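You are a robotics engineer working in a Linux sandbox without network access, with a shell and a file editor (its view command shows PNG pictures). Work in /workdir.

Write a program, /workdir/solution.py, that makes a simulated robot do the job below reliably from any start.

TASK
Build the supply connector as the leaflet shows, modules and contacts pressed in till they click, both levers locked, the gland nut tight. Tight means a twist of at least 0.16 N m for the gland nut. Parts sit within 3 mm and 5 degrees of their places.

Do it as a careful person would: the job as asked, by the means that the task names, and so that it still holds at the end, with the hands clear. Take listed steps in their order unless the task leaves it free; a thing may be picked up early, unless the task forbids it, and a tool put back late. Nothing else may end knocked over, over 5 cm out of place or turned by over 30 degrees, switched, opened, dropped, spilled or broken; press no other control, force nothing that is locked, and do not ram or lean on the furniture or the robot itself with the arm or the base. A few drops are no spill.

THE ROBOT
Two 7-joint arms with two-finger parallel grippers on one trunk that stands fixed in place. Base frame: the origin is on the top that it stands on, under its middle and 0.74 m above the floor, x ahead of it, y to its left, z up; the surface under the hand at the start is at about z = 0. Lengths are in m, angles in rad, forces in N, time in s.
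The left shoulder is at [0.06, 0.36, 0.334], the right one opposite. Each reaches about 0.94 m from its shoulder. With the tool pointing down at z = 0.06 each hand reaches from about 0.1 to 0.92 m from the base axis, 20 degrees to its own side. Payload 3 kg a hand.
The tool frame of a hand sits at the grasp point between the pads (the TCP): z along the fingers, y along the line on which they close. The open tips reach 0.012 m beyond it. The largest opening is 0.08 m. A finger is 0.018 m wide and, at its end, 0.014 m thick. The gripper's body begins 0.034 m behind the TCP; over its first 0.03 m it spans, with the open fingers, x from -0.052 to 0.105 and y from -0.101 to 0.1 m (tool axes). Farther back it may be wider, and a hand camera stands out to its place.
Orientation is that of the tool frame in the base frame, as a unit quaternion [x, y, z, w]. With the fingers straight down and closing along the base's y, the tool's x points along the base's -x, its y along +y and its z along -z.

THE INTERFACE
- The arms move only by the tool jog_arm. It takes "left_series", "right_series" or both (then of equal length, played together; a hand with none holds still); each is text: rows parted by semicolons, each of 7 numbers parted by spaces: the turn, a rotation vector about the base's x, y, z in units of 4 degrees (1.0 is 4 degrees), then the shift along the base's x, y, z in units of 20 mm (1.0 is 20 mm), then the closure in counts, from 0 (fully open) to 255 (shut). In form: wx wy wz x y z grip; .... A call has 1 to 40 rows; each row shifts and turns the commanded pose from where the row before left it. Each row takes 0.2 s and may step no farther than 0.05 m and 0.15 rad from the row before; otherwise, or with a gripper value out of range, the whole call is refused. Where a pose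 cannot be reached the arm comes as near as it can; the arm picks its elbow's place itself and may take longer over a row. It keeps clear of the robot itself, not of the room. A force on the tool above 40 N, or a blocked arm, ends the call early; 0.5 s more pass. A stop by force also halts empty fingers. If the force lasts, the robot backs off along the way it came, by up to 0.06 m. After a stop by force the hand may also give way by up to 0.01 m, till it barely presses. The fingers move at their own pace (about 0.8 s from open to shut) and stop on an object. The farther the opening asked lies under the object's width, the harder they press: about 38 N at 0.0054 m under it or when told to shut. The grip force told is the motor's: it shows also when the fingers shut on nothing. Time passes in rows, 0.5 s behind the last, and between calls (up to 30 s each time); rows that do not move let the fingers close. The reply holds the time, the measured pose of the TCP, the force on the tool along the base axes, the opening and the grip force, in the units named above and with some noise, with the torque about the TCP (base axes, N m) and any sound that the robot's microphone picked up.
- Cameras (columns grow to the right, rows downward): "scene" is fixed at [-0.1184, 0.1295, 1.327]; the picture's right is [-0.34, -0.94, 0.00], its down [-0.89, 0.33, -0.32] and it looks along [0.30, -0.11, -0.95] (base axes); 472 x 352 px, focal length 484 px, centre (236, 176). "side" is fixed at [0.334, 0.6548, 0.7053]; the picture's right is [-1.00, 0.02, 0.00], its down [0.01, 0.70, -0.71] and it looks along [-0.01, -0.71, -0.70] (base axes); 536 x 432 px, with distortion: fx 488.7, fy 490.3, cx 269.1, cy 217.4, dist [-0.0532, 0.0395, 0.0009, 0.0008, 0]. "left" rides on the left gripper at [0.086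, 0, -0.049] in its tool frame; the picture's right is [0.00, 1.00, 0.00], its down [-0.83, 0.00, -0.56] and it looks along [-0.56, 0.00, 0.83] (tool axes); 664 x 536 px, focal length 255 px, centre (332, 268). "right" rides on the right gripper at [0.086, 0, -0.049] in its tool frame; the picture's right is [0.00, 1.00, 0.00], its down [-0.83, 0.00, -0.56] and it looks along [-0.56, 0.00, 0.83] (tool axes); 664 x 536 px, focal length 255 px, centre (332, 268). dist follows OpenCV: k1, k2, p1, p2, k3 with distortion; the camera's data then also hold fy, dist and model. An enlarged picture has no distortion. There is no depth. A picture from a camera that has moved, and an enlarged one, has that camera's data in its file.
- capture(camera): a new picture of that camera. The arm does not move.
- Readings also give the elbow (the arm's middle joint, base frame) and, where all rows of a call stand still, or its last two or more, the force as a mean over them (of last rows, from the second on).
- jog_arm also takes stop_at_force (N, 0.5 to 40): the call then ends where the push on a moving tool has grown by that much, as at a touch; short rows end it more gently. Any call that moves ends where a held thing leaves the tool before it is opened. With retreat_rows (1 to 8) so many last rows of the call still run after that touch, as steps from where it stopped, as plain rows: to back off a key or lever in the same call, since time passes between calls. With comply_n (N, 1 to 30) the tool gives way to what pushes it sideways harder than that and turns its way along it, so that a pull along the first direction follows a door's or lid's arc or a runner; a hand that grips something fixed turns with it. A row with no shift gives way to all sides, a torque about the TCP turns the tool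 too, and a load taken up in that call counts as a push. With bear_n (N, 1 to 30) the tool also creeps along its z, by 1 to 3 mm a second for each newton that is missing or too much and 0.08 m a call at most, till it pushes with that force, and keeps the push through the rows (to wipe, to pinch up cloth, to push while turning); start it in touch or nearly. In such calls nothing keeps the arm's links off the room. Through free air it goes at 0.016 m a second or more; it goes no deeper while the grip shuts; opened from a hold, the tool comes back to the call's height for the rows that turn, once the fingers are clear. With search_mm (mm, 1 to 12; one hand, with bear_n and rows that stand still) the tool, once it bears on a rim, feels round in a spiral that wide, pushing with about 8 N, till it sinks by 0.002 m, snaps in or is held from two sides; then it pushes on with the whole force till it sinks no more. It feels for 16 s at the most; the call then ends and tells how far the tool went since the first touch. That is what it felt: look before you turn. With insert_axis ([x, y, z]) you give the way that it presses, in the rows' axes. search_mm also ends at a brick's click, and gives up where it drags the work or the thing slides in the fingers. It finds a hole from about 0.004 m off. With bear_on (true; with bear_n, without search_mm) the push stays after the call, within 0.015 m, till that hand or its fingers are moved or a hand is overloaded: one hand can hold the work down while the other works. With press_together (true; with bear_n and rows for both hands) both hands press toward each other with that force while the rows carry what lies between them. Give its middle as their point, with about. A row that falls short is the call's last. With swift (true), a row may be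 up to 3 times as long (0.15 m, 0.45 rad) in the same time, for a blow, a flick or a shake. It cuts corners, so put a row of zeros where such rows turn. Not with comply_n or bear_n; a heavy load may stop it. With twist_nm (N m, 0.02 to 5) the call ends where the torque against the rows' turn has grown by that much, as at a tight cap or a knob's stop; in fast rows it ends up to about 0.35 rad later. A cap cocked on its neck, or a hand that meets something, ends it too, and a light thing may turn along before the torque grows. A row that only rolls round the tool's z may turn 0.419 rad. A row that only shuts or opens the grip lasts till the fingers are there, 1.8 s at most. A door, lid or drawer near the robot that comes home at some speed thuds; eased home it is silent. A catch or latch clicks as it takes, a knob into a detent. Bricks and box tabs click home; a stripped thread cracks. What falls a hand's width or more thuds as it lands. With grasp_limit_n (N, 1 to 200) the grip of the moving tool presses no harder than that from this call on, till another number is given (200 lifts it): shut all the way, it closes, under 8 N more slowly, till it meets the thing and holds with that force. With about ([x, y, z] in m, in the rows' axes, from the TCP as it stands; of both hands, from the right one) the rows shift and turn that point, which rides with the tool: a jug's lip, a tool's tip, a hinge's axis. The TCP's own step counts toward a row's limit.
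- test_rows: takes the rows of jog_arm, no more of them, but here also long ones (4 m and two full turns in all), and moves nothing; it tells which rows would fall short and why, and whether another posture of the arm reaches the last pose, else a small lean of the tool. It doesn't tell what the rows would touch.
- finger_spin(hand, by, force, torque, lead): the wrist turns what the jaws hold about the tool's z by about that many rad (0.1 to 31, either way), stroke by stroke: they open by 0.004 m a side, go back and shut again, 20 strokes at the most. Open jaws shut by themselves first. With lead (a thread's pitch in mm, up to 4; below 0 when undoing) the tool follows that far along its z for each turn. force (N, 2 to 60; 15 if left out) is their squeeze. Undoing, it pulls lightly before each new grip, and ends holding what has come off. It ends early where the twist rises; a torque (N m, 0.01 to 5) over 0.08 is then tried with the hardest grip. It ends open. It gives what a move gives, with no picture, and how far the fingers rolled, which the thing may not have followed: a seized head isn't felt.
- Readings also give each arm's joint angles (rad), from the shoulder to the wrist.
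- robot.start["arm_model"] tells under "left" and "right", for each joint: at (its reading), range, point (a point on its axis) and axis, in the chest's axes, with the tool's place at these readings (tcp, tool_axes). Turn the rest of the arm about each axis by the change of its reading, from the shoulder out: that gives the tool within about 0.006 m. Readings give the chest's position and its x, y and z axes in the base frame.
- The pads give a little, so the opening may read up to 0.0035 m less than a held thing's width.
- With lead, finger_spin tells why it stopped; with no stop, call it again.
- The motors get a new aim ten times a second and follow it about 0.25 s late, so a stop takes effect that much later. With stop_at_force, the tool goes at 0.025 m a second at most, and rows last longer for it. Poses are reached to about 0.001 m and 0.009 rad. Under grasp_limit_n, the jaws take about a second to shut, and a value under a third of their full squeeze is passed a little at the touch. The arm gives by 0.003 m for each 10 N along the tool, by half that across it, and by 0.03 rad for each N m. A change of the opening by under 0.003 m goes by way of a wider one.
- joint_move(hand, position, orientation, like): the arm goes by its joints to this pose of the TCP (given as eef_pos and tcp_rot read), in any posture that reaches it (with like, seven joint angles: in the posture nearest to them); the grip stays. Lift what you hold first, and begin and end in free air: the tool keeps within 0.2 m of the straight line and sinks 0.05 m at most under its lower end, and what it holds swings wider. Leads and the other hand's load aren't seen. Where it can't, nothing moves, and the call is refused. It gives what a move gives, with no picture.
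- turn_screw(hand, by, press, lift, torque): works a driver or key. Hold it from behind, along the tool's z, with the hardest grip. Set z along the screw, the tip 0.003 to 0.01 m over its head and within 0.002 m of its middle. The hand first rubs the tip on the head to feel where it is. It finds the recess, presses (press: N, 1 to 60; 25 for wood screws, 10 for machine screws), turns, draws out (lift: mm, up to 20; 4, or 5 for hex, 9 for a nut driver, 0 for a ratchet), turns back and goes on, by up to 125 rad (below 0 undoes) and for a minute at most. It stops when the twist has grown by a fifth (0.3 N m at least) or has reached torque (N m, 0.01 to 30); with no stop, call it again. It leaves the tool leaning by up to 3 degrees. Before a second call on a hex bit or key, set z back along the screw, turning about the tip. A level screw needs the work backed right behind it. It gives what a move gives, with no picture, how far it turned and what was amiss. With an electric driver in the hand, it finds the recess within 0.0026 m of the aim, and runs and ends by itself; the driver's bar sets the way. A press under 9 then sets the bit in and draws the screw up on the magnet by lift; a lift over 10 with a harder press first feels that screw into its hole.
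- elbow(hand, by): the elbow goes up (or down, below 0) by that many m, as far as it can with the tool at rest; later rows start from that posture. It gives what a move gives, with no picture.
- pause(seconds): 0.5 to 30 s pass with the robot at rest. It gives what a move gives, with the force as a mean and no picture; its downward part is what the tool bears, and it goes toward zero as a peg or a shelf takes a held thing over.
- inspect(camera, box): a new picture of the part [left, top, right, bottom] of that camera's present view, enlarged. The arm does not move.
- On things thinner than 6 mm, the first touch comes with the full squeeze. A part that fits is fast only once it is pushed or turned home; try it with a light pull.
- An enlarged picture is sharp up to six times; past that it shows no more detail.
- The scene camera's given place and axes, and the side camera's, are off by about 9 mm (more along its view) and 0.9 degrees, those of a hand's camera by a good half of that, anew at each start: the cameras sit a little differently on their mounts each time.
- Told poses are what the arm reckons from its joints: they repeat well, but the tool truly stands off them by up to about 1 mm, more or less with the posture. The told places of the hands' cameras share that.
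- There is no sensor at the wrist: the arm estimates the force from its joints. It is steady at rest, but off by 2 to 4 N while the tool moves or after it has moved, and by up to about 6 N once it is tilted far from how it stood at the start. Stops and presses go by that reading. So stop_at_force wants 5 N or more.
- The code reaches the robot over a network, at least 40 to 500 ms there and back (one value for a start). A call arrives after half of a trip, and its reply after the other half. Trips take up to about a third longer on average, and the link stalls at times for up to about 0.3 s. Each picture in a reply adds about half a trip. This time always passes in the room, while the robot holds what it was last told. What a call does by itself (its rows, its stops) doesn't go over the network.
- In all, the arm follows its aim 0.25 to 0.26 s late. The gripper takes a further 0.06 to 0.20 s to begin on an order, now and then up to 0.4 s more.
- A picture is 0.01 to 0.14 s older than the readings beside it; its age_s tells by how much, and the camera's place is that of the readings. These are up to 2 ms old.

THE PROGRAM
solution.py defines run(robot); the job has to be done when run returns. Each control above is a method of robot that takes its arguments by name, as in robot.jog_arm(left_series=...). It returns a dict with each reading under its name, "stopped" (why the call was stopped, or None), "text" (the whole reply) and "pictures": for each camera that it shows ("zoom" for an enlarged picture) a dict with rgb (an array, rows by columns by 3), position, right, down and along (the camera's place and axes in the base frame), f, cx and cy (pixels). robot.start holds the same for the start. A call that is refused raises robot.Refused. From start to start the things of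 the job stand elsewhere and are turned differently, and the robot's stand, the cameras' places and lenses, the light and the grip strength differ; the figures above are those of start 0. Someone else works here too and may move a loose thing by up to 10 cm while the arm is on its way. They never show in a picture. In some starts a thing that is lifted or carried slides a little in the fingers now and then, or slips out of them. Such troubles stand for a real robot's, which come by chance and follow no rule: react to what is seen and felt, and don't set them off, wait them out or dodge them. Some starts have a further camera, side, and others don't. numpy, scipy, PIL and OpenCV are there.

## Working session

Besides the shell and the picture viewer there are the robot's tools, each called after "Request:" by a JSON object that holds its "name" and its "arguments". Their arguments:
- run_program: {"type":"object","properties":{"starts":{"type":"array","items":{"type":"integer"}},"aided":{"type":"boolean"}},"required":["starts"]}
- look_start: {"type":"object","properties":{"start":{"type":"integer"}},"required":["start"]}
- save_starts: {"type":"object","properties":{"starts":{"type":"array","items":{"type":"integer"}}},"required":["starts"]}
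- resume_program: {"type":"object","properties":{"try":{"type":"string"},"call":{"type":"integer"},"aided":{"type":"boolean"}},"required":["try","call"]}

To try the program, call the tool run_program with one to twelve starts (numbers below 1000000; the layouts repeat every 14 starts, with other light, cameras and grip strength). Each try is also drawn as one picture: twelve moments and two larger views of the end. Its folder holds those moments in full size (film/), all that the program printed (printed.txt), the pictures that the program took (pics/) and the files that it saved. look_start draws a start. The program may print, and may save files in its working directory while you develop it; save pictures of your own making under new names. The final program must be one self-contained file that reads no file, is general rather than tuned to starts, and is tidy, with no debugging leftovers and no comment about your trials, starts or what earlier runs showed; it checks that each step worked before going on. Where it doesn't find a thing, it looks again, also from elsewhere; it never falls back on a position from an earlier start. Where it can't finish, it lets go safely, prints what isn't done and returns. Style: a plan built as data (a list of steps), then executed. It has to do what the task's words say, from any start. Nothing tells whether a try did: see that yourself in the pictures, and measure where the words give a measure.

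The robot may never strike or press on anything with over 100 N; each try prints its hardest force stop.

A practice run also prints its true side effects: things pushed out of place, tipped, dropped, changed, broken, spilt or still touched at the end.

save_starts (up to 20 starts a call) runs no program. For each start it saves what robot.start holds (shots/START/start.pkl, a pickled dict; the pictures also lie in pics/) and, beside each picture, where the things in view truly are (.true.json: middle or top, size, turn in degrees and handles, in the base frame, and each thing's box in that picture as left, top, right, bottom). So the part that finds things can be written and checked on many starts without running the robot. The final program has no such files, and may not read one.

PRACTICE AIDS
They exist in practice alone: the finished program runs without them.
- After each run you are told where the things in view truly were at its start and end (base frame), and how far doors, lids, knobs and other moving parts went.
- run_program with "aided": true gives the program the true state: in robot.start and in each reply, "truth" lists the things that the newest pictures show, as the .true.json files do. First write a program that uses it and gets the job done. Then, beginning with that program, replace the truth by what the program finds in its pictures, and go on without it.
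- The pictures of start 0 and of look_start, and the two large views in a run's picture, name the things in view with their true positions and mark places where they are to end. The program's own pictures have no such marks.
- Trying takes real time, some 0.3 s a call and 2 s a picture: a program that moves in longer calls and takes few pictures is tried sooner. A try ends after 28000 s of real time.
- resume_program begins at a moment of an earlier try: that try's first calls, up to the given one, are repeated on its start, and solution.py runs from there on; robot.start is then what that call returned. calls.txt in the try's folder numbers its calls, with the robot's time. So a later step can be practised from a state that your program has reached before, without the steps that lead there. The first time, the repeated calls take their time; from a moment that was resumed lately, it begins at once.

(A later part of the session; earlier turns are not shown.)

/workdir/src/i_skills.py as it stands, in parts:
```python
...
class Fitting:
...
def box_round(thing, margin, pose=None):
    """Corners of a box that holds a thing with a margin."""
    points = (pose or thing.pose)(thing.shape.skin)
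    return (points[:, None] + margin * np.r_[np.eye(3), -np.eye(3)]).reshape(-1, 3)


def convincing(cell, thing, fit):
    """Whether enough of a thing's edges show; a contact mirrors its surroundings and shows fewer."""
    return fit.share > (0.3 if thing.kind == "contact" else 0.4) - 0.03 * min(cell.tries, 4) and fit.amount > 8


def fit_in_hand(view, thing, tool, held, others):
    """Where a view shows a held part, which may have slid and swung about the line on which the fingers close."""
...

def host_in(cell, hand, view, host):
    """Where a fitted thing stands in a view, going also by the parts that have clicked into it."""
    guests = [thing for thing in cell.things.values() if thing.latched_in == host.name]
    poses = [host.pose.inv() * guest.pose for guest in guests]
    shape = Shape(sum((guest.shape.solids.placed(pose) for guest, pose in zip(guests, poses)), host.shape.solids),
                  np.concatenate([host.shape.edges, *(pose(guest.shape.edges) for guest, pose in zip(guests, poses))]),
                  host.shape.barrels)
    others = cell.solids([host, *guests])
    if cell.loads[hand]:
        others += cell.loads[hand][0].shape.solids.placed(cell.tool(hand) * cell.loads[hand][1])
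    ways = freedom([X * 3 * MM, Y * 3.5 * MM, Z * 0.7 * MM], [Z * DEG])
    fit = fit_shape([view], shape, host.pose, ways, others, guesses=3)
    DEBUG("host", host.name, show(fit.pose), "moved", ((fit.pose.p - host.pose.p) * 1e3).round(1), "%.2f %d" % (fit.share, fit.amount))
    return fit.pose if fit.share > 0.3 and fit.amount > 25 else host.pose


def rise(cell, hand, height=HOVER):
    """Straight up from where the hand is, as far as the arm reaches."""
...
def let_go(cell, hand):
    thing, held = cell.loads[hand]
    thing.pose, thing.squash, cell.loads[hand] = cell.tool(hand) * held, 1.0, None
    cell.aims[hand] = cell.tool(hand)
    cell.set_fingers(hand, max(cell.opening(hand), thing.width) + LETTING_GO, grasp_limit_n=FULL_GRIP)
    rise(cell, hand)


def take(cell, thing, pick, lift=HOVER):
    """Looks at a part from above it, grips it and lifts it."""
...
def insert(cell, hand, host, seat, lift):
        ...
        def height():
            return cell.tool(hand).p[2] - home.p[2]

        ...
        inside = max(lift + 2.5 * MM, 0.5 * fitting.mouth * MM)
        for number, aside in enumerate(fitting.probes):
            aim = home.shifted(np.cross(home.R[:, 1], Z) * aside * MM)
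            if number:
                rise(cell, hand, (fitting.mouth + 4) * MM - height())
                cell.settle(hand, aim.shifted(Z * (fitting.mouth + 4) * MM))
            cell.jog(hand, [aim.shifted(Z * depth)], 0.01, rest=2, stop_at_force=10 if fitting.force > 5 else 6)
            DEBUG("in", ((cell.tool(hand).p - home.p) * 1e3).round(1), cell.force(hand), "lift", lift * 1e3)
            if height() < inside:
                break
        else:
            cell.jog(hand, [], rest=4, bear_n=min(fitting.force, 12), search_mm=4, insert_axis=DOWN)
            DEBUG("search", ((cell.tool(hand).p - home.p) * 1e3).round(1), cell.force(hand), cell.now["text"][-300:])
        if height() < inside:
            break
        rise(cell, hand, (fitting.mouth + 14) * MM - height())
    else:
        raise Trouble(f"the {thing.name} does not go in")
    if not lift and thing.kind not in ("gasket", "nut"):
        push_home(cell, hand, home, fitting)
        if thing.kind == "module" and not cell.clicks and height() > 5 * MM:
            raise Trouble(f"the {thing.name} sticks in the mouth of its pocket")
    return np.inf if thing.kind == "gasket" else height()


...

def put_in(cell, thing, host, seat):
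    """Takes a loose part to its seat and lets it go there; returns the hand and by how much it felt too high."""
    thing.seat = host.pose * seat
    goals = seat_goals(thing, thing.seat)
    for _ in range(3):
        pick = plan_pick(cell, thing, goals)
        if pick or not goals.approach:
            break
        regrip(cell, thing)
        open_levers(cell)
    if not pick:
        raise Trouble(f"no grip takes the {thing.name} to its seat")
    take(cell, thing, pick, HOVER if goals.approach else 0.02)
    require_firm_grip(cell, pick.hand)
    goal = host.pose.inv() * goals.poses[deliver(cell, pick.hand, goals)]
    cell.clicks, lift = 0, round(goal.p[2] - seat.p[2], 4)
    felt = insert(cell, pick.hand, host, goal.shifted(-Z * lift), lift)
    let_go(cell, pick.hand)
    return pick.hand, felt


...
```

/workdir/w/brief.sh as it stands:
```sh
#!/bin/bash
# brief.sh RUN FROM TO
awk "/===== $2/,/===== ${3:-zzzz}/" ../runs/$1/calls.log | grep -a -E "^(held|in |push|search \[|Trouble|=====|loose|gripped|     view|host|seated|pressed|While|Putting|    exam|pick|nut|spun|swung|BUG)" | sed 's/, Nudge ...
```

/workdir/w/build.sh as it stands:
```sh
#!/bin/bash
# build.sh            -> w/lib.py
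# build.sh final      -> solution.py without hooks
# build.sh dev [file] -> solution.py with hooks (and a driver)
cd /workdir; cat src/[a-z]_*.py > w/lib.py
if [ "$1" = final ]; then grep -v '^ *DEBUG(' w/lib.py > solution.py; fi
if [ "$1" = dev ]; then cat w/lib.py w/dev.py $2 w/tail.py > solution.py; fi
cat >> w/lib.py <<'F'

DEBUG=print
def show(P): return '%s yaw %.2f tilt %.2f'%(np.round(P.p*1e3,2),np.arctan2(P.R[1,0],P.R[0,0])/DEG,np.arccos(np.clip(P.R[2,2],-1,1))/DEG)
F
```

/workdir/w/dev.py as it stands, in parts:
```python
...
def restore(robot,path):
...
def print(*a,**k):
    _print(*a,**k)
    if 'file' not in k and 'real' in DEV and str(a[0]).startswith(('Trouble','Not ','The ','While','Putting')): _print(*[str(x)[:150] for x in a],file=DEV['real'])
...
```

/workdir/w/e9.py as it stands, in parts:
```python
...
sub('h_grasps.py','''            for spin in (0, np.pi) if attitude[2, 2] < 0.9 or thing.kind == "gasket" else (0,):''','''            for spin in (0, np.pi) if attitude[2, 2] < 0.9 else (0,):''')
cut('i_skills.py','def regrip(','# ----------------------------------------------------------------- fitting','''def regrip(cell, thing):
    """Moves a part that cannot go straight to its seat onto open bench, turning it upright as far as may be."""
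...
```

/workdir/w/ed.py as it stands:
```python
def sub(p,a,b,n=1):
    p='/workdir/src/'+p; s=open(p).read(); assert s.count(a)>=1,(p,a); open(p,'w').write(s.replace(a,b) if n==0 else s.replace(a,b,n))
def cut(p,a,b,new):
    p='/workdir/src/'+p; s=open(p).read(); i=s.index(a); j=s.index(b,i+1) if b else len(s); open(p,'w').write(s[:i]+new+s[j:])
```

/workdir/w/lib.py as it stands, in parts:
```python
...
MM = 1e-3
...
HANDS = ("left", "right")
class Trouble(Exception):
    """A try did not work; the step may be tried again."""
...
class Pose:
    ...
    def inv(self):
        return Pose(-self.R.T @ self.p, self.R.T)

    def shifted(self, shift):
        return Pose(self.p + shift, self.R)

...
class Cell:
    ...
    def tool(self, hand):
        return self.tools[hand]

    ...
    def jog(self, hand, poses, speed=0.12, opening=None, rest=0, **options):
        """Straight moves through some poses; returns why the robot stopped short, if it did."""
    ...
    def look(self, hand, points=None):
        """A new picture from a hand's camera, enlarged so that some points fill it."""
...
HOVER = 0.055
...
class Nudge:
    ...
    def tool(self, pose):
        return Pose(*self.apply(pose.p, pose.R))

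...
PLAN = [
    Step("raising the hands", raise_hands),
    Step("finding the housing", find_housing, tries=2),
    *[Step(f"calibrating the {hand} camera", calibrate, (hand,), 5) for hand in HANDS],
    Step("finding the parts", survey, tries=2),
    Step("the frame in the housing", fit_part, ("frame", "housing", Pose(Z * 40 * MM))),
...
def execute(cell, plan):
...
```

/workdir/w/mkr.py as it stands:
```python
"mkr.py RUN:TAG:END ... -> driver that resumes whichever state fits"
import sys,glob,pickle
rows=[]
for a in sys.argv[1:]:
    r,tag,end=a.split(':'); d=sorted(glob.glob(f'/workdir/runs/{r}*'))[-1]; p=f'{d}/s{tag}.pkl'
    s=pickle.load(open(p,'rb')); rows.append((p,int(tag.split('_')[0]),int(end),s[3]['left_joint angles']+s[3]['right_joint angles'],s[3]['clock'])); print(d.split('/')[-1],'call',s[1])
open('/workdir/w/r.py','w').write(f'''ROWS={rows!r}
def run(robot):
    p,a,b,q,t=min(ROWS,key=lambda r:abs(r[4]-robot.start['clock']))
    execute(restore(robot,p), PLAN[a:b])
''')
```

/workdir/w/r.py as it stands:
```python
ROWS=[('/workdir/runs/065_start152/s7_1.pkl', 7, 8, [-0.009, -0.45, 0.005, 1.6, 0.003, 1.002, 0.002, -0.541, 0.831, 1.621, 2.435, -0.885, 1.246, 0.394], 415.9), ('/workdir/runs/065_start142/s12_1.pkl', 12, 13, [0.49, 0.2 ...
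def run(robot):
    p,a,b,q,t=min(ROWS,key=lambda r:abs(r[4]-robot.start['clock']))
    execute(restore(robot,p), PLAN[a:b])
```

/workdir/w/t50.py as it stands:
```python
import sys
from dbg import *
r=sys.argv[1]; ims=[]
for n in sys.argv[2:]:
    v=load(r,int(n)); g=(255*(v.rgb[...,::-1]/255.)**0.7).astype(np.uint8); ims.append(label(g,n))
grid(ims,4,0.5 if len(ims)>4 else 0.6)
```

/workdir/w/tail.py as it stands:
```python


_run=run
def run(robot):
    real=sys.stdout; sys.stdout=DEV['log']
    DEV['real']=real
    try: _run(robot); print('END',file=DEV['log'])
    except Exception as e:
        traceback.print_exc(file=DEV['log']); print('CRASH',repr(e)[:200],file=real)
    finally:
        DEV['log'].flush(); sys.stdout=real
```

Request:
{"name": "resume_program", "arguments": {"try": "065_start152", "call": 256, "aided": true}}

```text
start 152: the program ran to its end; ended at 693 s after 146 calls; force stops 0; side effects: none; picture: runs/067_start152/film.png
truly, at the start (base frame, m): module frame middle [0.399, -0.016, 0.009], turned 137.0 degrees; red gasket middle [0.197, -0.343, 0.013], turned -93.0 degrees; connector hood middle [0.374, -0.474, 0.04], turned 140.0 degrees; blue gland plug middle [0.253, -0.586, 0.012], turned 18.0 degrees; beige signal module middle [0.456, 0.159, 0.018], turned -37.0 degrees; blue air module middle [0.284, 0.396, 0.018], turned -19.0 degrees; black power module middle [0.296, 0.175, 0.022], turned 128.0 degrees; green data module middle [0.427, 0.088, 0.018], turned -110.0 degrees; orange motor module middle [0.241, 0.208, 0.022], turned 52.0 degrees; white coax module middle [0.057, 0.163, 0.018], turned 90.0 degrees; power contact middle [0.163, -0.008, 0.017], turned 91.0 degrees; power contact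 middle [0.32, -0.22, 0.017], turned 148.0 degrees; gland nut middle [0.329, -0.346, 0.013], turned 21.0 degrees; connector leaflet middle [0.607, -0.102, 0.133], turned -95.0 degrees
truly, at the end (base frame, m): module frame middle [0.255, -0.077, 0.049], turned -90.0 degrees; red gasket middle [0.197, -0.343, 0.013], turned -93.0 degrees; connector hood middle [0.374, -0.474, 0.04], turned 140.0 degrees; blue gland plug middle [0.253, -0.586, 0.012], turned 18.0 degrees; beige signal module middle [0.254, -0.029, 0.061], turned -90.0 degrees; blue air module middle [0.255, -0.05, 0.061], turned 89.0 degrees; black power module middle [0.296, 0.175, 0.022], turned 128.0 degrees; green data module middle [0.427, 0.088, 0.018], turned -110.0 degrees; orange motor module middle [0.241, 0.208, 0.022], turned 52.0 degrees; white coax module middle [0.057, 0.163, 0.018], turned 90.0 degrees; power contact middle [0.163, -0.008, 0.017], turned 91.0 degrees; power contact middle [0.32, -0.22, 0.017], turned 148.0 degrees; gland nut middle [0.329, -0.346, 0.013], turned 21.0 degrees
truly, parts that move: left locking lever turns from 0 (shut) to 48 (open) degrees: 48 at the start, 12 to 48 on the way, 48 at the end; right locking lever turns from 0 (shut) to 48 (open) degrees: 48 at the start, 48 to 48 on the way, 48 at the end
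The connector is built.
```

```bash
cd /workdir/w; grep -a -B8 "no free way" ../runs/065_start142/calls.log | sed 's/the commanded pose.*//; s/_series//; s/np.float64//' | cut -c1-220; sed -n 85,140p ../src/e_paths.py; sed -i "s/^DROP_KINDS=.*/DROP_KINDS=('contact','gasket','hood','plug','nut')/" drop.py; ./build.sh dev w/drop.py
```

```text
pick white module None
pick white module None
pick white module None
pick white module None
pick white module None
pick white module None
pick white module None

Trouble with the white module in the frame: no free way for the left arm
def travel(a, b):
    return np.linalg.norm((a - b) * JOINT_WEIGHT, axis=-1)


def find_path(space, start, goals, headroom, tries=40):
    """Postures that lead by straight joint moves from the start to one of the goals, or None.

    Trees grow from both ends until they meet. The tool rises at most by the headroom above the higher end.
    """
    ends = np.r_[[start], goals]
    end_slacks = space.slacks(ends) - MM
    highest = tool_frames(space.hand, ends)[0][:, 2].max()
    ceiling = max(min(highest + headroom, 0.6), highest + 0.04)

    def free_part(a, b):
        q = np.linspace(a, b, int(np.abs(b - a).max() / 0.03) + 2)
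        wanted = np.minimum((end_slacks + 0.025 * travel(q[:, None], ends)[..., None]).min(1), 0.6 * ROOMY)
        free = (space.slacks(q) >= wanted).all(1) & (tool_frames(space.hand, q)[0][:, 2] < ceiling)
        return (b, True) if free.all() else (q[max(free.argmin() - 3, 0)], False)

    def shortened(path):
        last = next(k for k in range(len(path) - 1, 0, -1) if k == 1 or free_part(path[0], path[k])[1])
        return [path[last]] + (shortened(path[last:]) if last < len(path) - 1 else [])

    for goal in goals:
        if free_part(start, goal)[1]:
            return [goal]
    trees = [[[start]], [[goal] for goal in goals]]
    random = np.random.default_rng(tries)
    for attempt in range(tries):
        goal = goals[random.integers(len(goals))]
        aim = start + (goal - start) * random.uniform(0.2, 0.8)
        aim = np.clip(aim + random.normal(0, 0.1 + attempt / 120, 7) / JOINT_WEIGHT ** 0.5, JOINT_LOW, JOINT_HIGH)
        if attempt % 3 < 2:
            p, R = tool_frames(space.hand, aim)
            lifted = Pose([*p[:2], min(ceiling - 0.03, random.uniform(0.15, 0.45))], R)
            aim = np.clip(follow(space.hand, aim[None], lifted)[0][0], JOINT_LOW + 0.15, JOINT_HIGH - 0.15)
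        grown = {}
        for side in (attempt % 2, 1 - attempt % 2):
            branch = min(trees[side], key=lambda path: travel(path[-1], aim))
            aim, met = free_part(branch[-1], aim)
            grown[side] = branch + [aim]
            trees[side].append(grown[side])
        if met:
            return shortened(grown[0] + grown[1][-2::-1])
    return None


def gentle_legs(hand, a, b):
    """Splits a joint move until the tool stays close to the straight line of each leg."""
    p = tool_frames(hand, np.linspace(a, b, 11))[0]
    bulge = np.linalg.norm(p - np.linspace(p[0], p[-1], 11), axis=1).max()
    if bulge < 0.06 and p[:, 2].min() > p[[0, -1], 2].min() - 0.02 and np.abs(b - a).max() < 1.6:
        return [b]
    return gentle_legs(hand, a, (a + b) / 2) + gentle_legs(hand, (a + b) / 2, b)
```

Request:
{"name": "run_program", "arguments": {"starts": [140,143,148], "aided": true}}

```text
start 140: the program ran to its end; ended at 1357 s after 689 calls; force stops 0; side effects: none; picture: runs/068_start140/film.png
truly, at the start (base frame, m): module frame middle [0.367, 0.086, 0.009], turned -79.0 degrees; red gasket middle [0.216, -0.255, 0.013], turned -95.0 degrees; connector hood middle [0.449, -0.334, 0.04], turned -97.0 degrees; blue gland plug middle [0.35, -0.139, 0.012], turned -155.0 degrees; beige signal module middle [0.371, 0.259, 0.018], turned 15.0 degrees; blue air module middle [0.131, -0.084, 0.018], turned -38.0 degrees; black power module middle [0.263, 0.19, 0.018], turned 6.0 degrees; green data module middle [0.234, 0.286, 0.022], turned 26.0 degrees; orange motor module middle [0.039, 0.221, 0.018], turned -63.0 degrees; white coax module middle [0.446, 0.172, 0.018], turned -126.0 degrees; power contact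 middle [0.323, -0.054, 0.017], turned 4.0 degrees; power contact middle [0.062, -0.139, 0.017], turned 33.0 degrees; gland nut middle [0.349, -0.339, 0.013], turned -115.0 degrees; connector leaflet middle [0.624, 0.057, 0.133], turned -77.0 degrees; contact rack middle [0.37, -0.065, 0.009], turned -90.0 degrees; right locking lever middle [0.255, -0.083, 0.027], turned to 48.0 degrees (shut 0.0, open 48.0)
truly, at the end (base frame, m): module frame middle [0.386, 0.103, 0.009], turned -58.0 degrees; red gasket middle [0.216, -0.255, 0.013], turned -95.0 degrees; connector hood middle [0.449, -0.334, 0.04], turned -97.0 degrees; blue gland plug middle [0.35, -0.139, 0.012], turned -155.0 degrees; beige signal module middle [0.361, 0.143, 0.021], turned 122.0 degrees; blue air module middle [0.372, 0.126, 0.021], turned 122.0 degrees; black power module middle [0.383, 0.108, 0.021], turned 122.0 degrees; green data module middle [0.394, 0.091, 0.021], turned 122.0 degrees; orange motor module middle [0.254, -0.013, 0.058], turned -90.0 degrees; white coax module middle [0.446, 0.172, 0.018], turned -126.0 degrees; power contact middle [0.323, -0.054, 0.017], turned 4.0 degrees; power contact middle [0.062, -0.139, 0.017], turned 33.0 degrees; gland nut middle [0.349, -0.339, 0.013], turned -115.0 degrees
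truly, parts that move: right locking lever turns from 0 (shut) to 48 (open) degrees: 48 at the start, 48 to 48 on the way, 48 at the end; left locking lever turns from 0 (shut) to 48 (open) degrees: 48 at the start, 48 to 48 on the way, 48 at the end
Trouble with the orange module in the frame: the orange module does not go in
Trouble with the orange module in the frame: the orange module is not where it was
Trouble with the orange module in the frame: the orange module slipped out of the fingers
Trouble with the orange module in the frame: the orange module is not in its seat
Trouble with the orange module in the frame: the orange module does not go home
Trouble with the orange module in the frame: the orange module is not in its seat
Trouble with the orange module in the frame: the orange module does not go home
Not done: the orange module in the frame; the white module in the frame; the first contact in the black module; the second contact in the black module; the gask

start 143: the program ran to its end; ended at 1676 s after 864 calls; force stops 0; side effects: none; picture: runs/068_start143/film.png
truly, at the start (base frame, m): module frame middle [0.355, 0.114, 0.009], turned -87.0 degrees; red gasket middle [0.205, -0.441, 0.013], turned -74.0 degrees; connector hood middle [0.379, -0.441, 0.04], turned 121.0 degrees; blue gland plug middle [0.22, -0.604, 0.012], turned 122.0 degrees; beige signal module middle [0.127, -0.017, 0.018], turned -157.0 degrees; blue air module middle [0.35, -0.16, 0.018], turned -71.0 degrees; black power module middle [0.354, -0.002, 0.018], turned 23.0 degrees; green data module middle [0.411, 0.283, 0.018], turned 63.0 degrees; orange motor module middle [0.125, -0.152, 0.018], turned 141.0 degrees; white coax module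 middle [0.366, -0.094, 0.018], turned -156.0 degrees; power contact middle [0.418, -0.295, 0.017], turned 128.0 degrees; power contact middle [0.332, -0.628, 0.017], turned -8.0 degrees; gland nut middle [0.276, -0.719, 0.013], turned -120.0 degrees; gasket rest middle [0.205, -0.441, 0.005], turned -74.0 degrees; right locking lever middle [0.255, -0.283, 0.027], turned to 48.0 degrees (shut 0.0, open 48.0); contact rack middle [0.37, -0.265, 0.009], turned -90.0 degrees
truly, at the end (base frame, m): module frame middle [0.254, -0.176, 0.049], turned -90.0 degrees; red gasket middle [0.255, -0.18, 0.039], turned -90.0 degrees; connector hood middle [0.255, -0.18, 0.082], turned 89.0 degrees; blue gland plug middle [0.255, -0.18, 0.12], turned 31.0 degrees; beige signal module middle [0.254, -0.129, 0.061], turned -90.0 degrees; blue air module middle [0.254, -0.149, 0.061], turned -90.0 degrees; black power module middle [0.254, -0.17, 0.061], turned -90.0 degrees; green data module middle [0.254, -0.19, 0.061], turned -90.0 degrees; orange motor module middle [0.254, -0.211, 0.061], turned 90.0 degrees; white coax module middle [0.254, -0.232, 0.061], turned -90.0 degrees; power contact middle [0.261, -0.17, 0.08], turned 117.0 degrees; gland nut middle [0.255, -0.18, 0.123], turned -121.0 degrees
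truly, parts that move: right locking lever turns from 0 (shut) to 48 (open) degrees: 48 at the start, -0 to 48 on the way, 0 at the end; left locking lever turns from 0 (shut) to 48 (open) degrees: 48 at the start, -0 to 48 on the way, 0 at the end
Trouble with the first contact in the black module: the first contact slipped out of the fingers
Trouble with the second contact in the black module: the second contact slipped out of the fingers
Trouble with the gasket on the housing: the gasket slipped out of the fingers
Putting the gasket down by feel.
Trouble with the hood on the housing: the hood slipped out of the fingers
Trouble with the plug in the hood: the plug slipped out of the fingers
Trouble with the nut on the hood: the nut slipped out of the fingers
The connector is built.

start 148: the program ran to its end; ended at 1641 s after 877 calls; force stops 0; side effects: none; picture: runs/068_start148/film.png
truly, at the start (base frame, m): module frame middle [0.381, 0.079, 0.009], turned -89.0 degrees; red gasket middle [0.269, -0.274, 0.013], turned -85.0 degrees; connector hood middle [0.268, -0.537, 0.04], turned 175.0 degrees; blue gland plug middle [0.362, -0.306, 0.012], turned 22.0 degrees; beige signal module middle [0.241, 0.173, 0.022], turned 41.0 degrees; blue air module middle [0.171, 0.034, 0.018], turned 119.0 degrees; black power module middle [0.369, 0.26, 0.018], turned -86.0 degrees; green data module middle [0.196, 0.239, 0.022], turned 107.0 degrees; orange motor module middle [0.12, 0.061, 0.018], turned 83.0 degrees; white coax module middle [0.466, 0.335, 0.018], turned -60.0 degrees; power contact middle [0.367, -0.212, 0.017], turned 159.0 degrees; gland nut middle [0.344, -0.386, 0.013], turned -81.0 degrees; connector leaflet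 middle [0.611, -0.131, 0.133], turned -107.0 degrees; contact rack middle [0.37, -0.115, 0.009], turned -90.0 degrees; gasket rest middle [0.269, -0.274, 0.005], turned -85.0 degrees
truly, at the end (base frame, m): module frame middle [0.255, -0.027, 0.049], turned -90.0 degrees; red gasket middle [0.256, -0.03, 0.039], turned 90.0 degrees; connector hood middle [0.255, -0.03, 0.082], turned 89.0 degrees; blue gland plug middle [0.255, -0.03, 0.12], turned -93.0 degrees; beige signal module middle [0.255, 0.021, 0.061], turned 90.0 degrees; blue air module middle [0.255, 0.0, 0.061], turned 90.0 degrees; black power module middle [0.255, -0.021, 0.061], turned -90.0 degrees; green data module middle [0.255, -0.041, 0.061], turned -90.0 degrees; orange motor module middle [0.255, -0.062, 0.061], turned 90.0 degrees; white coax module middle [0.255, -0.082, 0.061], turned -90.0 degrees; power contact middle [0.248, -0.021, 0.08], turned 77.0 degrees; gland nut middle [0.255, -0.03, 0.123], turned -61.0 degrees
truly, parts that move: left locking lever turns from 0 (shut) to 48 (open) degrees: 48 at the start, 0 to 48 on the way, 0.2 at the end; right locking lever turns from 0 (shut) to 48 (open) degrees: 48 at the start, 0 to 48 on the way, 0 at the end
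Trouble with calibrating the left camera: the looks of the left camera at the housing do not agree
Trouble with calibrating the right camera: the looks of the right camera at the housing do not agree
Trouble with the first contact in the black module: the first contact slipped out of the fingers
Trouble with the second contact in the black module: the second contact slipped out of the fingers
Trouble with the gasket on the housing: the gasket slipped out of the fingers
Trouble with the gasket on the housing: the gasket slipped out of the fingers
Trouble with the hood on the housing: the hood slipped out of the fingers
Trouble with the plug in the hood: the plug slipped out of the fingers
Trouble with the nut on the hood: the nut slipped out of the fingers
The connector is built.
```

```bash
cd /workdir/w; awk '/===== the orange module in the frame 0/,/===== the orange module in the frame 1/' ../runs/068_start140/calls.log | grep -a -v "inspect\|^STATE" | sed 's/the commanded pose.*//; s/_series//; s/ q \[.*drift/ drift/; s/np.float64//; s/the force on the tool//' | cut -c1-230 | grep -a -v "^left\|^right\|^chest\|^clock\|^$" | head -90
```

```text
===== the orange module in the frame 0 step 10 cpu 91 rss 514
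pick orange module ('right', '[ 0.   -2.01 29.87] yaw -90.00 tilt 145.00', 46, (5.4), Nudge(skew=0.0, offset=0.0, leeway=0.0, sidle=0.0))
213 t=406.8 jog_arm right {'right': 1, 'grasp_limit_n': 200} p [255.2  10.3 128.6] F [0.6, 0.1, 0.0] open 46.2 g 0.0  
214 t=409.2 joint_move right {} p [236.2  87.5 123.3] F [1.5, -0.9, 0.3] open 46.2 g 0.0 drift 0.03 
215 t=411.6 joint_move right {} p [191.  148.8 115.3] F [0.4, 0.7, -0.5] open 46.2 g 0.2 drift 0.03 
216 t=414.1 joint_move right {} p [126.4 184.8  99.4] F [2.7, -0.7, -0.8] open 46.2 g 0.1 drift 0.03 
217 t=416.6 joint_move right {} p [ 53.7 191.1  75.1] F [0.3, 0.4, -0.6] open 46.2 g 0.0 drift 0.04 
     view 78
loose orange module [ 38.83 221.78  -0.11] yaw 26.16 tilt 0.00 moved [ 0.4  0.6 -0.1] 0.65 131
219 t=419.2 jog_arm right {'right': 5} p [ 48.9 199.9  61.2] F [0.9, -0.2, 0.3] open 46.2 g 0.0  
220 t=420.9 jog_arm right {'right': 4} p [ 50.2 200.   61.1] F [0.6, -0.5, 0.1] open 46.2 g 0.0  
221 t=422.6 jog_arm right {'right': 4} p [ 50.1 200.   61.1] F [0.5, -0.4, 0.3] open 46.2 g 0.1  
222 t=425.5 jog_arm right {'right': 10, 'stop_at_force': 8} p [ 39.6 220.3  29.5] F [0.9, -1.3, -0.6] open 46.2 g 0.1  
223 t=427.1 jog_arm right {'right': 1, 'grasp_limit_n': 200} p [ 39.6 220.2  29.6] F [1.0, -1.2, 0.1] open 29.2 g 39.9  
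gripped 29.2 [-0.1185  0.2224 -0.1597]
224 t=429.0 jog_arm right {'right': 5} p [ 39.8 220.5  84.6] F [-0.1, -0.4, -1.5] open 29.2 g 39.8  
     view 79
held orange module moved [-0.1 -0.3 -0.5] [-0.1  0.1 -0.2] 0.62 80
226 t=433.0 joint_move right {} p [254.6 -12.4 126.2] F [0.7, 1.3, 1.9] open 29.2 g 40.1 drift 0.13 
     view 80
held orange module moved [ 0.2 -0.  -0.3] [ 0.1 -1.3  0.1] 0.68 80
     view 81
host frame [255.4   21.57  39.57] yaw 0.09 tilt 0.00 moved [ 0.5  1.4 -0.4] 0.54 347
229 t=437.0 jog_arm right {'right': 6} p [255.  -10.4  98.4] F [2.3, 0.9, 0.2] open 29.2 g 39.7  
     view 82
held orange module moved [-0.  0. -0.] [-0.  -0.2 -0.1] 0.73 80
     view 83
host frame [255.4   21.5   39.93] yaw 0.09 tilt 0.00 moved [ 0.5  1.3 -0.1] 0.64 207
232 t=440.7 jog_arm right {'right': 4} p [254.8  -9.8  91.3] F [2.1, 0.0, -0.3] open 29.2 g 40.3  
233 t=442.4 jog_arm right {'right': 4} p [255.  -10.9  91.4] F [2.2, 0.6, 0.2] open 29.2 g 40.2  
234 t=444.2 jog_arm right {'right': 4} p [255.7 -10.1  91.2] F [3.1, 0.1, 0.6] open 29.2 g 40.1  
235 t=446.4 jog_arm right {'right': 11, 'stop_at_force': 10} p [255.6 -10.7  84.6] F [2.9, 0.3, 0.3] open 29.6 g 39.8  stopped in row 6 (right hand):  changed by as much as was asked; 
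236 t=448.1 pause right {'seconds': 0.8} p [255.6 -10.7  84.6] F [2.8, 0.4, 0.1] open 29.6 g 39.5  
in [ 0.5 -0.3 12.4] [2.8 0.4 0.1] lift 2.3
237 t=465.7 jog_arm right {'right': 4, 'bear_n': 12, 'search_mm': 4, 'insert_axis': [0.0, 0.0, -1.0]} p [254.5 -10.4  81.5] F [-1.6, -1.1, 6.8] open 29.6 g 39.7  the right tool went since the first touch: [-0.0011, 0.0005, -0.003]
search [-0.6 -0.   9.3] [-1.6 -1.1  6.8] 471, 0.192, 1.257]
the right tool went since the first touch: [-0.0011, 0.0005, -0.003]
238 t=467.3 jog_arm right {'right': 3} p [255.3  -9.6  98.9] F [1.0, 0.1, -3.1] open 29.6 g 39.8  
     view 84
held orange module moved [-0.2 -0.1  0. ] [ 0.4 -0.7  0.9] 0.69 80
     view 85
host frame [255.98  23.66  40.27] yaw -0.05 tilt 0.00 moved [1.  3.5 0.3] 0.19 206
241 t=470.9 jog_arm right {'right': 4} p [255.5 -11.2  97. ] F [0.2, 0.0, -2.8] open 29.6 g 40.3  
242 t=472.7 jog_arm right {'right': 4} p [255.3 -11.1  97.9] F [0.0, -0.1, -2.9] open 29.6 g 39.7  
243 t=474.4 jog_arm right {'right': 4} p [254.7 -12.   98.7] F [0.0, 0.2, -2.0] open 29.6 g 40.3  
     view 86
held orange module moved [ 0.  -0.  -0.1] [ 0.2 -0.7  0.4] 0.69 78
     view 87
host frame [254.27  22.39  39.55] yaw -0.06 tilt 0.00 moved [-0.7  2.2 -0.5] 0.20 202
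246 t=477.8 jog_arm right {'right': 4} p [255.4 -10.8  88.2] F [-0.2, -0.4, -1.2] open 29.6 g 40.1  
247 t=479.7 jog_arm right {'right': 4} p [255.1 -10.7  89.8] F [0.1, -0.1, -2.0] open 29.6 g 39.9  
248 t=481.4 jog_arm right {'right': 4} p [254.5 -11.2  90.6] F [1.2, 0.2, -1.5] open 29.6 g 39.9  
249 t=483.9 jog_arm right {'right': 12, 'stop_at_force': 10} p [254.7 -10.9  82.4] F [0.3, -1.5, 0.5] open 29.6 g 40.2  stopped in row 7 (right hand):  changed by as much as was asked; 
250 t=485.6 pause right {'seconds': 0.8} p [254.8 -10.9  82.4] F [-0.5, -2.3, 0.5] open 29.6 g 40.3  
in [ 0.3  0.6 10.3] [-0.5 -2.3  0.5] lift 2.3
251 t=492.6 jog_arm right {'right': 4, 'bear_n': 12, 'search_mm': 4, 'insert_axis': [0.0, 0.0, -1.0]} p [254.7  -9.4  81.4] F [0.7, -1.8, 2.5] open 29.6 g 40.1  the right tool went since the first touch: [-0.0003, 0.0016, -0.0008]
252 t=494.4 pause right {'seconds': 0.8} p [254.3  -9.4  81.4] F [0.9, -2.4, 1.3] open 29.6 g 39.9  
search [-0.2  2.1  9.3] [ 0.9 -2.4  1.3]  2.11]
253 t=496.0 jog_arm right {'right': 3} p [253.9  -9.  101. ] F [-0.6, -0.1, -0.2] open 29.6 g 39.8  
Trouble with the orange module in the frame: the orange module does not go in
254 t=497.9 jog_arm right {'right': 5} p [254.   -8.6 151.5] F [1.0, 1.2, -1.9] open 29.6 g 40.7  
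pick orange module ('left', '[ 0.   0.  30.5] yaw 90.00 tilt 180.00', 46, (1.4), Nudge(skew=0.0, offset=0.0, leeway=0.0, sidle=0.0))
pick orange module ('left', '[ 0.   0.  30.5] yaw 90.00 tilt 180.00', 46, (1.2), Nudge(skew=0.0, offset=0.0, leeway=0.0, sidle=0.0))
pick orange module ('left', '[ 0.   0.  30.5] yaw 90.00 tilt 180.00', 46, (1.7), Nudge(skew=0.0, offset=0.0, leeway=0.0, sidle=0.0))
pick orange module ('left', '[ 0.   0.  30.5] yaw 90.00 tilt 180.00', 46, (1.4), Nudge(skew=0.0, offset=0.0, leeway=0.0, sidle=0.0))
EXC 255 joint_move it found no way there; nothing moved
EXC from [-0.559, 0.408, 1.223, 2.615, -2.173, -0.089, 1.187] to [-0.482, 0.74, 1.161, 2.42, -1.504, 0.19, 0.131]  feet links ['293@29', '370@29', '203@0', '257@0'] hand 228@0 stand links ['376@0', '407@0', '249@28', '232@0'] hand
255 t=503.2 joint_move right {} p [313.3  41.3 165.7] F [0.5, 0.1, -1.3] open 29.6 g 40.4 drift 0.01 
256 t=505.2 joint_move right {} p [365.9  65.6 156.9] F [1.9, 0.3, -2.2] open 29.6 g 40.5 drift 0.03 
257 t=507.8 joint_move right {} p [400.   79.1  83.8] F [1.2, -1.0, -1.4] open 29.6 g 40.1 drift 0.02 
     view 88
held orange module moved [-5.4  1.   2.9] [0.  2.7 0.1] 0.65 69
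259 t=510.6 jog_arm right {'right': 4} p [404.   74.2  48.2] F [1.4, -0.8, -3.3] open 29.6 g 39.9  
260 t=512.7 jog_arm right {'right': 9, 'stop_at_force': 6} p [404.6  74.2  40.8] F [1.0, -0.6, -1.3] open 29.6 g 40.0  stopped in row 6 (right hand):  changed by as much as was asked; 
261 t=514.5 pause right {'seconds': 0.8} p [404.6  74.2  40.8] F [1.5, -0.4, -2.0] open 29.6 g 39.9  
262 t=516.1 jog_arm right {'right': 1, 'grasp_limit_n': 200} p [404.4  74.2  40.8] F [0.5, 0.3, -2.5] open 33.7 g 0.1  
263 t=518.0 jog_arm right {'right': 5} p [404.1  74.2  96.5] F [1.7, -0.7, -0.8] open 33.7 g 0.1  
===== the orange module in the frame 1 step 10 cpu 99 rss 514
```

```bash
cd /workdir/w; python t50.py 068_start140 82 83 84 85 86 87 >/dev/null; for r in ../runs/06[2-8]*; do grep -a -B0 "^search \[" $r/calls.log | cut -c1-34 | sed "s|^|${r##*/} |"; done | awk '{print $1, $3,$4,$5,$6}' | sed 's/\].*//' | awk '{k=$1; a[k]=a[k]" "$NF} END{for(k in a) print k, a[k]}' | sort
```

```text
062_start110  8.2 062_start110 7.4 062_start110 18.7 062_start110 21.2 062_start110 7.9 062_start110 8.
062_start111  9.2 062_start111 0.1
062_start118  0.8 062_start118 -0.1 062_start118 2.6 062_start118 0.7
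062_start119  0.5 062_start119 0.
062_start121  0.7 062_start121 2.8
063_start110  0.7
063_start122  2. 063_start122 2.2
063_start124  0.9
063_start126  5.6
064_start127  1.2 064_start127 -0.2
064_start131  3.3 064_start131 0.5 064_start131 -0.2 064_start131 0.5 064_start131 0.4
064_start134  0.2
065_start142  0.6 065_start142 0.6 065_start142 0.6
065_start152  0.8
067_start152  0.6
068_start140  0.9 068_start140 0.1 068_start140 9.3 068_start140 9.3
068_start143  8. 068_start143 3.3 068_start143 -0.5
068_start148  3.3
```

View /workdir/w/v.png

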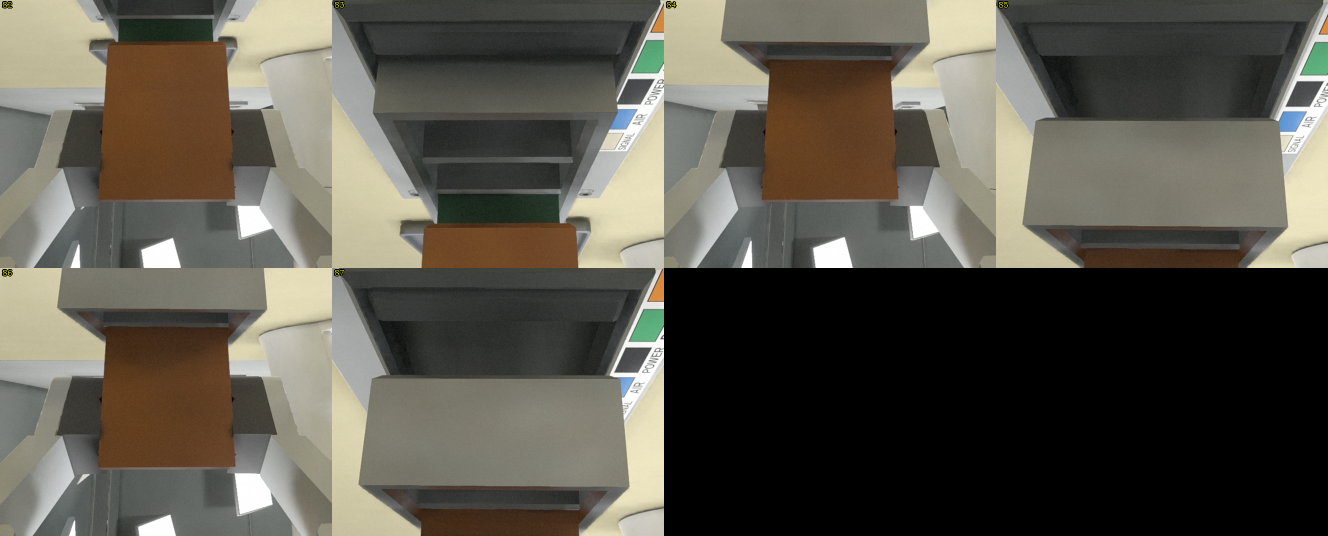

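```bash
cd /workdir/w; python - <<'E'
from ed import *
sub('i_skills.py','''        if height() < inside:
            break
        rise(cell, hand, (fitting.mouth + 14) * MM - height())
''','''        if height() < inside:
            break
        if thing.kind == "module" and height() < (fitting.mouth - 4) * MM:
            return height()     # it is wedged: drawn out, it would lift the frame; let go, it straightens
        rise(cell, hand, (fitting.mouth + 14) * MM - height())
''')
sub('i_skills.py','''        if thing.kind == "module" and not cell.clicks and height() > 5 * MM:
            raise Trouble(f"the {thing.name} sticks in the mouth of its pocket")
''','')
cut('i_skills.py','def host_in(','    guests = [thing','''def host_in(cell, hand, view, host):
    """Where a fitted thing stands in a view; where it was put, if too little of it shows."""
    fit = fit_host(cell, hand, view, host)
    return fit.pose if fit.share > 0.3 and fit.amount > 25 else host.pose


def fit_host(cell, hand, view, host):
    """Fits a thing, together with the parts that have clicked into it, to a view."""
''')
sub('i_skills.py','''    return fit.pose if fit.share > 0.3 and fit.amount > 25 else host.pose


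def rise(''','''    return fit


def rise(''')
sub('i_skills.py','''def put_in(cell, thing, host, seat):''','''def unjam(cell, thing, pick, host):
    """Draws a jammed module out of its pocket; if the frame comes along, both are put back."""
    take(cell, thing, pick, 0.02)
    if fit_host(cell, pick.hand, cell.look(pick.hand, box_round(host, 3 * MM)), host).share < 0.3:
        cell.jog(pick.hand, [cell.aims[pick.hand].shifted(-Z * 0.022)], 0.01, rest=2, stop_at_force=10)
        let_go(cell, pick.hand)
        raise Trouble(f"the {thing.name} is wedged in the {host.name}")
    rise(cell, pick.hand, HOVER - 0.02)


def put_in(cell, thing, host, seat):''')
sub('i_skills.py','''    take(cell, thing, pick, HOVER if goals.approach else 0.02)
''','''    if thing.jammed and thing.kind == "module":
        unjam(cell, thing, pick, host)
    else:
        take(cell, thing, pick, HOVER if goals.approach else 0.02)
''')
E
./build.sh; for r in ../runs/06[2-8]*; do grep -a "^host frame" $r/calls.log | awk '{print $(NF-1)}'; done | sort -n | awk '{a[NR]=$1} END{print NR; for(i=1;i<=30;i++) printf "%s ",a[i]; print a[int(NR/10)],a[int(NR/2)]}'; python mkr.py 068_start140:10_0:12; ./build.sh dev w/r.py
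```

```text
268
0.19 0.20 0.21 0.26 0.27 0.27 0.28 0.30 0.30 0.43 0.45 0.45 0.46 0.46 0.46 0.47 0.47 0.49 0.50 0.50 0.50 0.50 0.50 0.50 0.51 0.51 0.51 0.51 0.51 0.51 0.51 0.62
068_start140 call 212
```

```bash
cd /workdir/w; python - <<'E'
from ed import *
sub('i_skills.py','box_round(host, 3 * MM)), host).share < 0.3:','box_round(host, 3 * MM)), host).share < 0.36:')
E
python - <<'E'
import pickle
print(open('r.py').read()[:100])
E
./build.sh; ./build.sh dev w/r.py
```

```text
ROWS=[('/workdir/runs/068_start140/s10_0.pkl', 10, 12, [-0.028, -0.45, 0.017, 1.6, 0.019, 1.0, -0.01
```

Request:
{"name": "resume_program", "arguments": {"try": "068_start140", "call": 212, "aided": true}}

```text
start 140: the program ran to its end; ended at 531 s after 59 calls; force stops 0; side effects: none; picture: runs/069_start140/film.png
truly, at the start (base frame, m): module frame middle [0.367, 0.086, 0.009], turned -79.0 degrees; red gasket middle [0.216, -0.255, 0.013], turned -95.0 degrees; connector hood middle [0.449, -0.334, 0.04], turned -97.0 degrees; blue gland plug middle [0.35, -0.139, 0.012], turned -155.0 degrees; beige signal module middle [0.371, 0.259, 0.018], turned 15.0 degrees; blue air module middle [0.131, -0.084, 0.018], turned -38.0 degrees; black power module middle [0.263, 0.19, 0.018], turned 6.0 degrees; green data module middle [0.234, 0.286, 0.022], turned 26.0 degrees; orange motor module middle [0.039, 0.221, 0.018], turned -63.0 degrees; white coax module middle [0.446, 0.172, 0.018], turned -126.0 degrees; power contact middle [0.323, -0.054, 0.017], turned 4.0 degrees; power contact middle [0.062, -0.139, 0.017], turned 33.0 degrees; gland nut middle [0.349, -0.339, 0.013], turned -115.0 degrees; connector leaflet middle [0.624, 0.057,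 0.133], turned -77.0 degrees; contact rack middle [0.37, -0.065, 0.009], turned -90.0 degrees; right locking lever middle [0.255, -0.083, 0.027], turned to 48.0 degrees (shut 0.0, open 48.0)
truly, at the end (base frame, m): module frame middle [0.255, 0.024, 0.049], turned -90.0 degrees; red gasket middle [0.216, -0.255, 0.013], turned -95.0 degrees; connector hood middle [0.449, -0.334, 0.04], turned -97.0 degrees; blue gland plug middle [0.35, -0.139, 0.012], turned -155.0 degrees; beige signal module middle [0.255, 0.072, 0.061], turned 90.0 degrees; blue air module middle [0.255, 0.051, 0.061], turned 90.0 degrees; black power module middle [0.255, 0.03, 0.061], turned 90.0 degrees; green data module middle [0.256, 0.01, 0.061], turned 90.0 degrees; orange motor module middle [0.256, -0.011, 0.061], turned 90.0 degrees; white coax module middle [0.256, -0.031, 0.061], turned 90.0 degrees; power contact middle [0.323, -0.054, 0.017], turned 4.0 degrees; power contact middle [0.062, -0.139, 0.017], turned 33.0 degrees; gland nut middle [0.349, -0.339, 0.013], turned -115.0 degrees
truly, parts that move: right locking lever turns from 0 (shut) to 48 (open) degrees: 48 at the start, 48 to 48 on the way, 48 at the end; left locking lever turns from 0 (shut) to 48 (open) degrees: 48 at the start, 48 to 48 on the way, 48 at the end
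The connector is built.
```

```bash
cd /workdir/w; W=110 ./brief.sh 069_start140 "the orange module in the frame 0" | grep -a "^in\|search\|push\|pressed\|====\|host"; grep -a -h "^calib" ../runs/06[2-8]*/calls.log | awk '{print $NF}' | sort -n | awk '{printf "%.2f ",$1}'
```

```text
===== the orange module in the frame 0 step 10 cpu 0 rss 100
81 host frame [255.08  20.67  39.97] yaw 0.03 tilt 0.00 moved [ 0.1  0.5 -0. ] 0.50 359
83 host frame [255.24  20.95  40.26] yaw 0.14 tilt 0.00 moved [0.3 0.8 0.3] 0.43 485
in [-0.1 -0.2  4.4] [ 0.4 -3.5  7.3] lift 2.3
84 host frame [255.42  21.3   39.97] yaw 0.02 tilt 0.00 moved [ 0.5  1.1 -0. ] 0.57 352
push 22 [ 0.2  0.6 -0.2] [-0.2  0.9  2.8] 1
pressed -0.2 [-0.2  0.9  2.8] 1
===== the white module in the frame 0 step 11 cpu 10 rss 145
88 host frame [254.99  22.08  39.65] yaw 0.10 tilt 0.00 moved [ 0.1  1.9 -0.4] 0.60 595
90 host frame [255.03  21.95  39.66] yaw 0.16 tilt 0.00 moved [ 0.1  1.8 -0.3] 0.59 610
in [ 0.6 -0.1  4.4] [ 0.8  0.3 -1.1] lift 0.0
push 22 [ 0.6 -0.5  0.7] [0.9 1.4 2.7] 1
0.19 0.20 0.20 0.20 0.20 0.22 0.24 0.24 0.25 0.26 0.26 0.27 0.27 0.28 0.29 0.32 0.33 0.33 0.33 0.34 0.34 0.35 0.36 0.36 0.40 0.41 0.42 0.42 0.44 0.45 0.46 0.47 0.49 0.50 0.51 0.55 0.57 0.57 0.59 0.61 0.62 0.66 1.14 3.33 6.64 9.90 
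```

```bash
cd /workdir/w; cat > r2.py <<'E'
def run(robot):
    cell=restore(robot,'/workdir/runs/068_start140/s10_0.pkl'); cell.aims={h:cell.tool(h) for h in HANDS}
    th=cell.things['orange module']; host=cell.things['frame']; seat=PLAN[10].arguments[2]
    th.pose=(host.pose*seat).shifted(Z*0.009); th.width=.03
    cell.loads['right']=th,cell.tool('right').inv()*th.pose; cell.openings['right']=0
    let_go(cell,'right'); cell.clicks=0
    execute(cell,PLAN[10:11])
E
./build.sh dev w/r2.py
```

```text
(no output)
```

Request:
{"name": "resume_program", "arguments": {"try": "068_start140", "call": 237, "aided": true}}

```text
start 140: the program ran to its end; ended at 493 s after 12 calls; force stops 0; side effects: none; picture: runs/070_start140/film.png
truly, at the start (base frame, m): module frame middle [0.367, 0.086, 0.009], turned -79.0 degrees; red gasket middle [0.216, -0.255, 0.013], turned -95.0 degrees; connector hood middle [0.449, -0.334, 0.04], turned -97.0 degrees; blue gland plug middle [0.35, -0.139, 0.012], turned -155.0 degrees; beige signal module middle [0.371, 0.259, 0.018], turned 15.0 degrees; blue air module middle [0.131, -0.084, 0.018], turned -38.0 degrees; black power module middle [0.263, 0.19, 0.018], turned 6.0 degrees; green data module middle [0.234, 0.286, 0.022], turned 26.0 degrees; orange motor module middle [0.039, 0.221, 0.018], turned -63.0 degrees; white coax module middle [0.446, 0.172, 0.018], turned -126.0 degrees; power contact middle [0.323, -0.054, 0.017], turned 4.0 degrees; power contact middle [0.062, -0.139, 0.017], turned 33.0 degrees; gland nut middle [0.349, -0.339, 0.013], turned -115.0 degrees; connector leaflet middle [0.624, 0.057, 0.133], turned -77.0 degrees; contact rack middle [0.37, -0.065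, 0.009], turned -90.0 degrees; right locking lever middle [0.255, -0.083, 0.027], turned to 48.0 degrees (shut 0.0, open 48.0)
truly, at the end (base frame, m): module frame middle [0.254, 0.024, 0.049], turned -90.0 degrees; red gasket middle [0.216, -0.255, 0.013], turned -95.0 degrees; connector hood middle [0.449, -0.334, 0.04], turned -97.0 degrees; blue gland plug middle [0.35, -0.139, 0.012], turned -155.0 degrees; beige signal module middle [0.254, 0.072, 0.061], turned 90.0 degrees; blue air module middle [0.254, 0.051, 0.061], turned 90.0 degrees; black power module middle [0.254, 0.031, 0.061], turned 90.0 degrees; green data module middle [0.254, 0.01, 0.061], turned 89.0 degrees; orange motor module middle [0.254, -0.01, 0.061], turned -91.0 degrees; white coax module middle [0.446, 0.172, 0.018], turned -126.0 degrees; power contact middle [0.323, -0.054, 0.017], turned 4.0 degrees; power contact middle [0.062, -0.139, 0.017], turned 33.0 degrees; gland nut middle [0.349, -0.339, 0.013], turned -115.0 degrees
truly, parts that move: right locking lever turns from 0 (shut) to 48 (open) degrees: 48 at the start, 48 to 48 on the way, 48 at the end; left locking lever turns from 0 (shut) to 48 (open) degrees: 48 at the start, 48 to 48 on the way, 48 at the end
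The connector is built.
```

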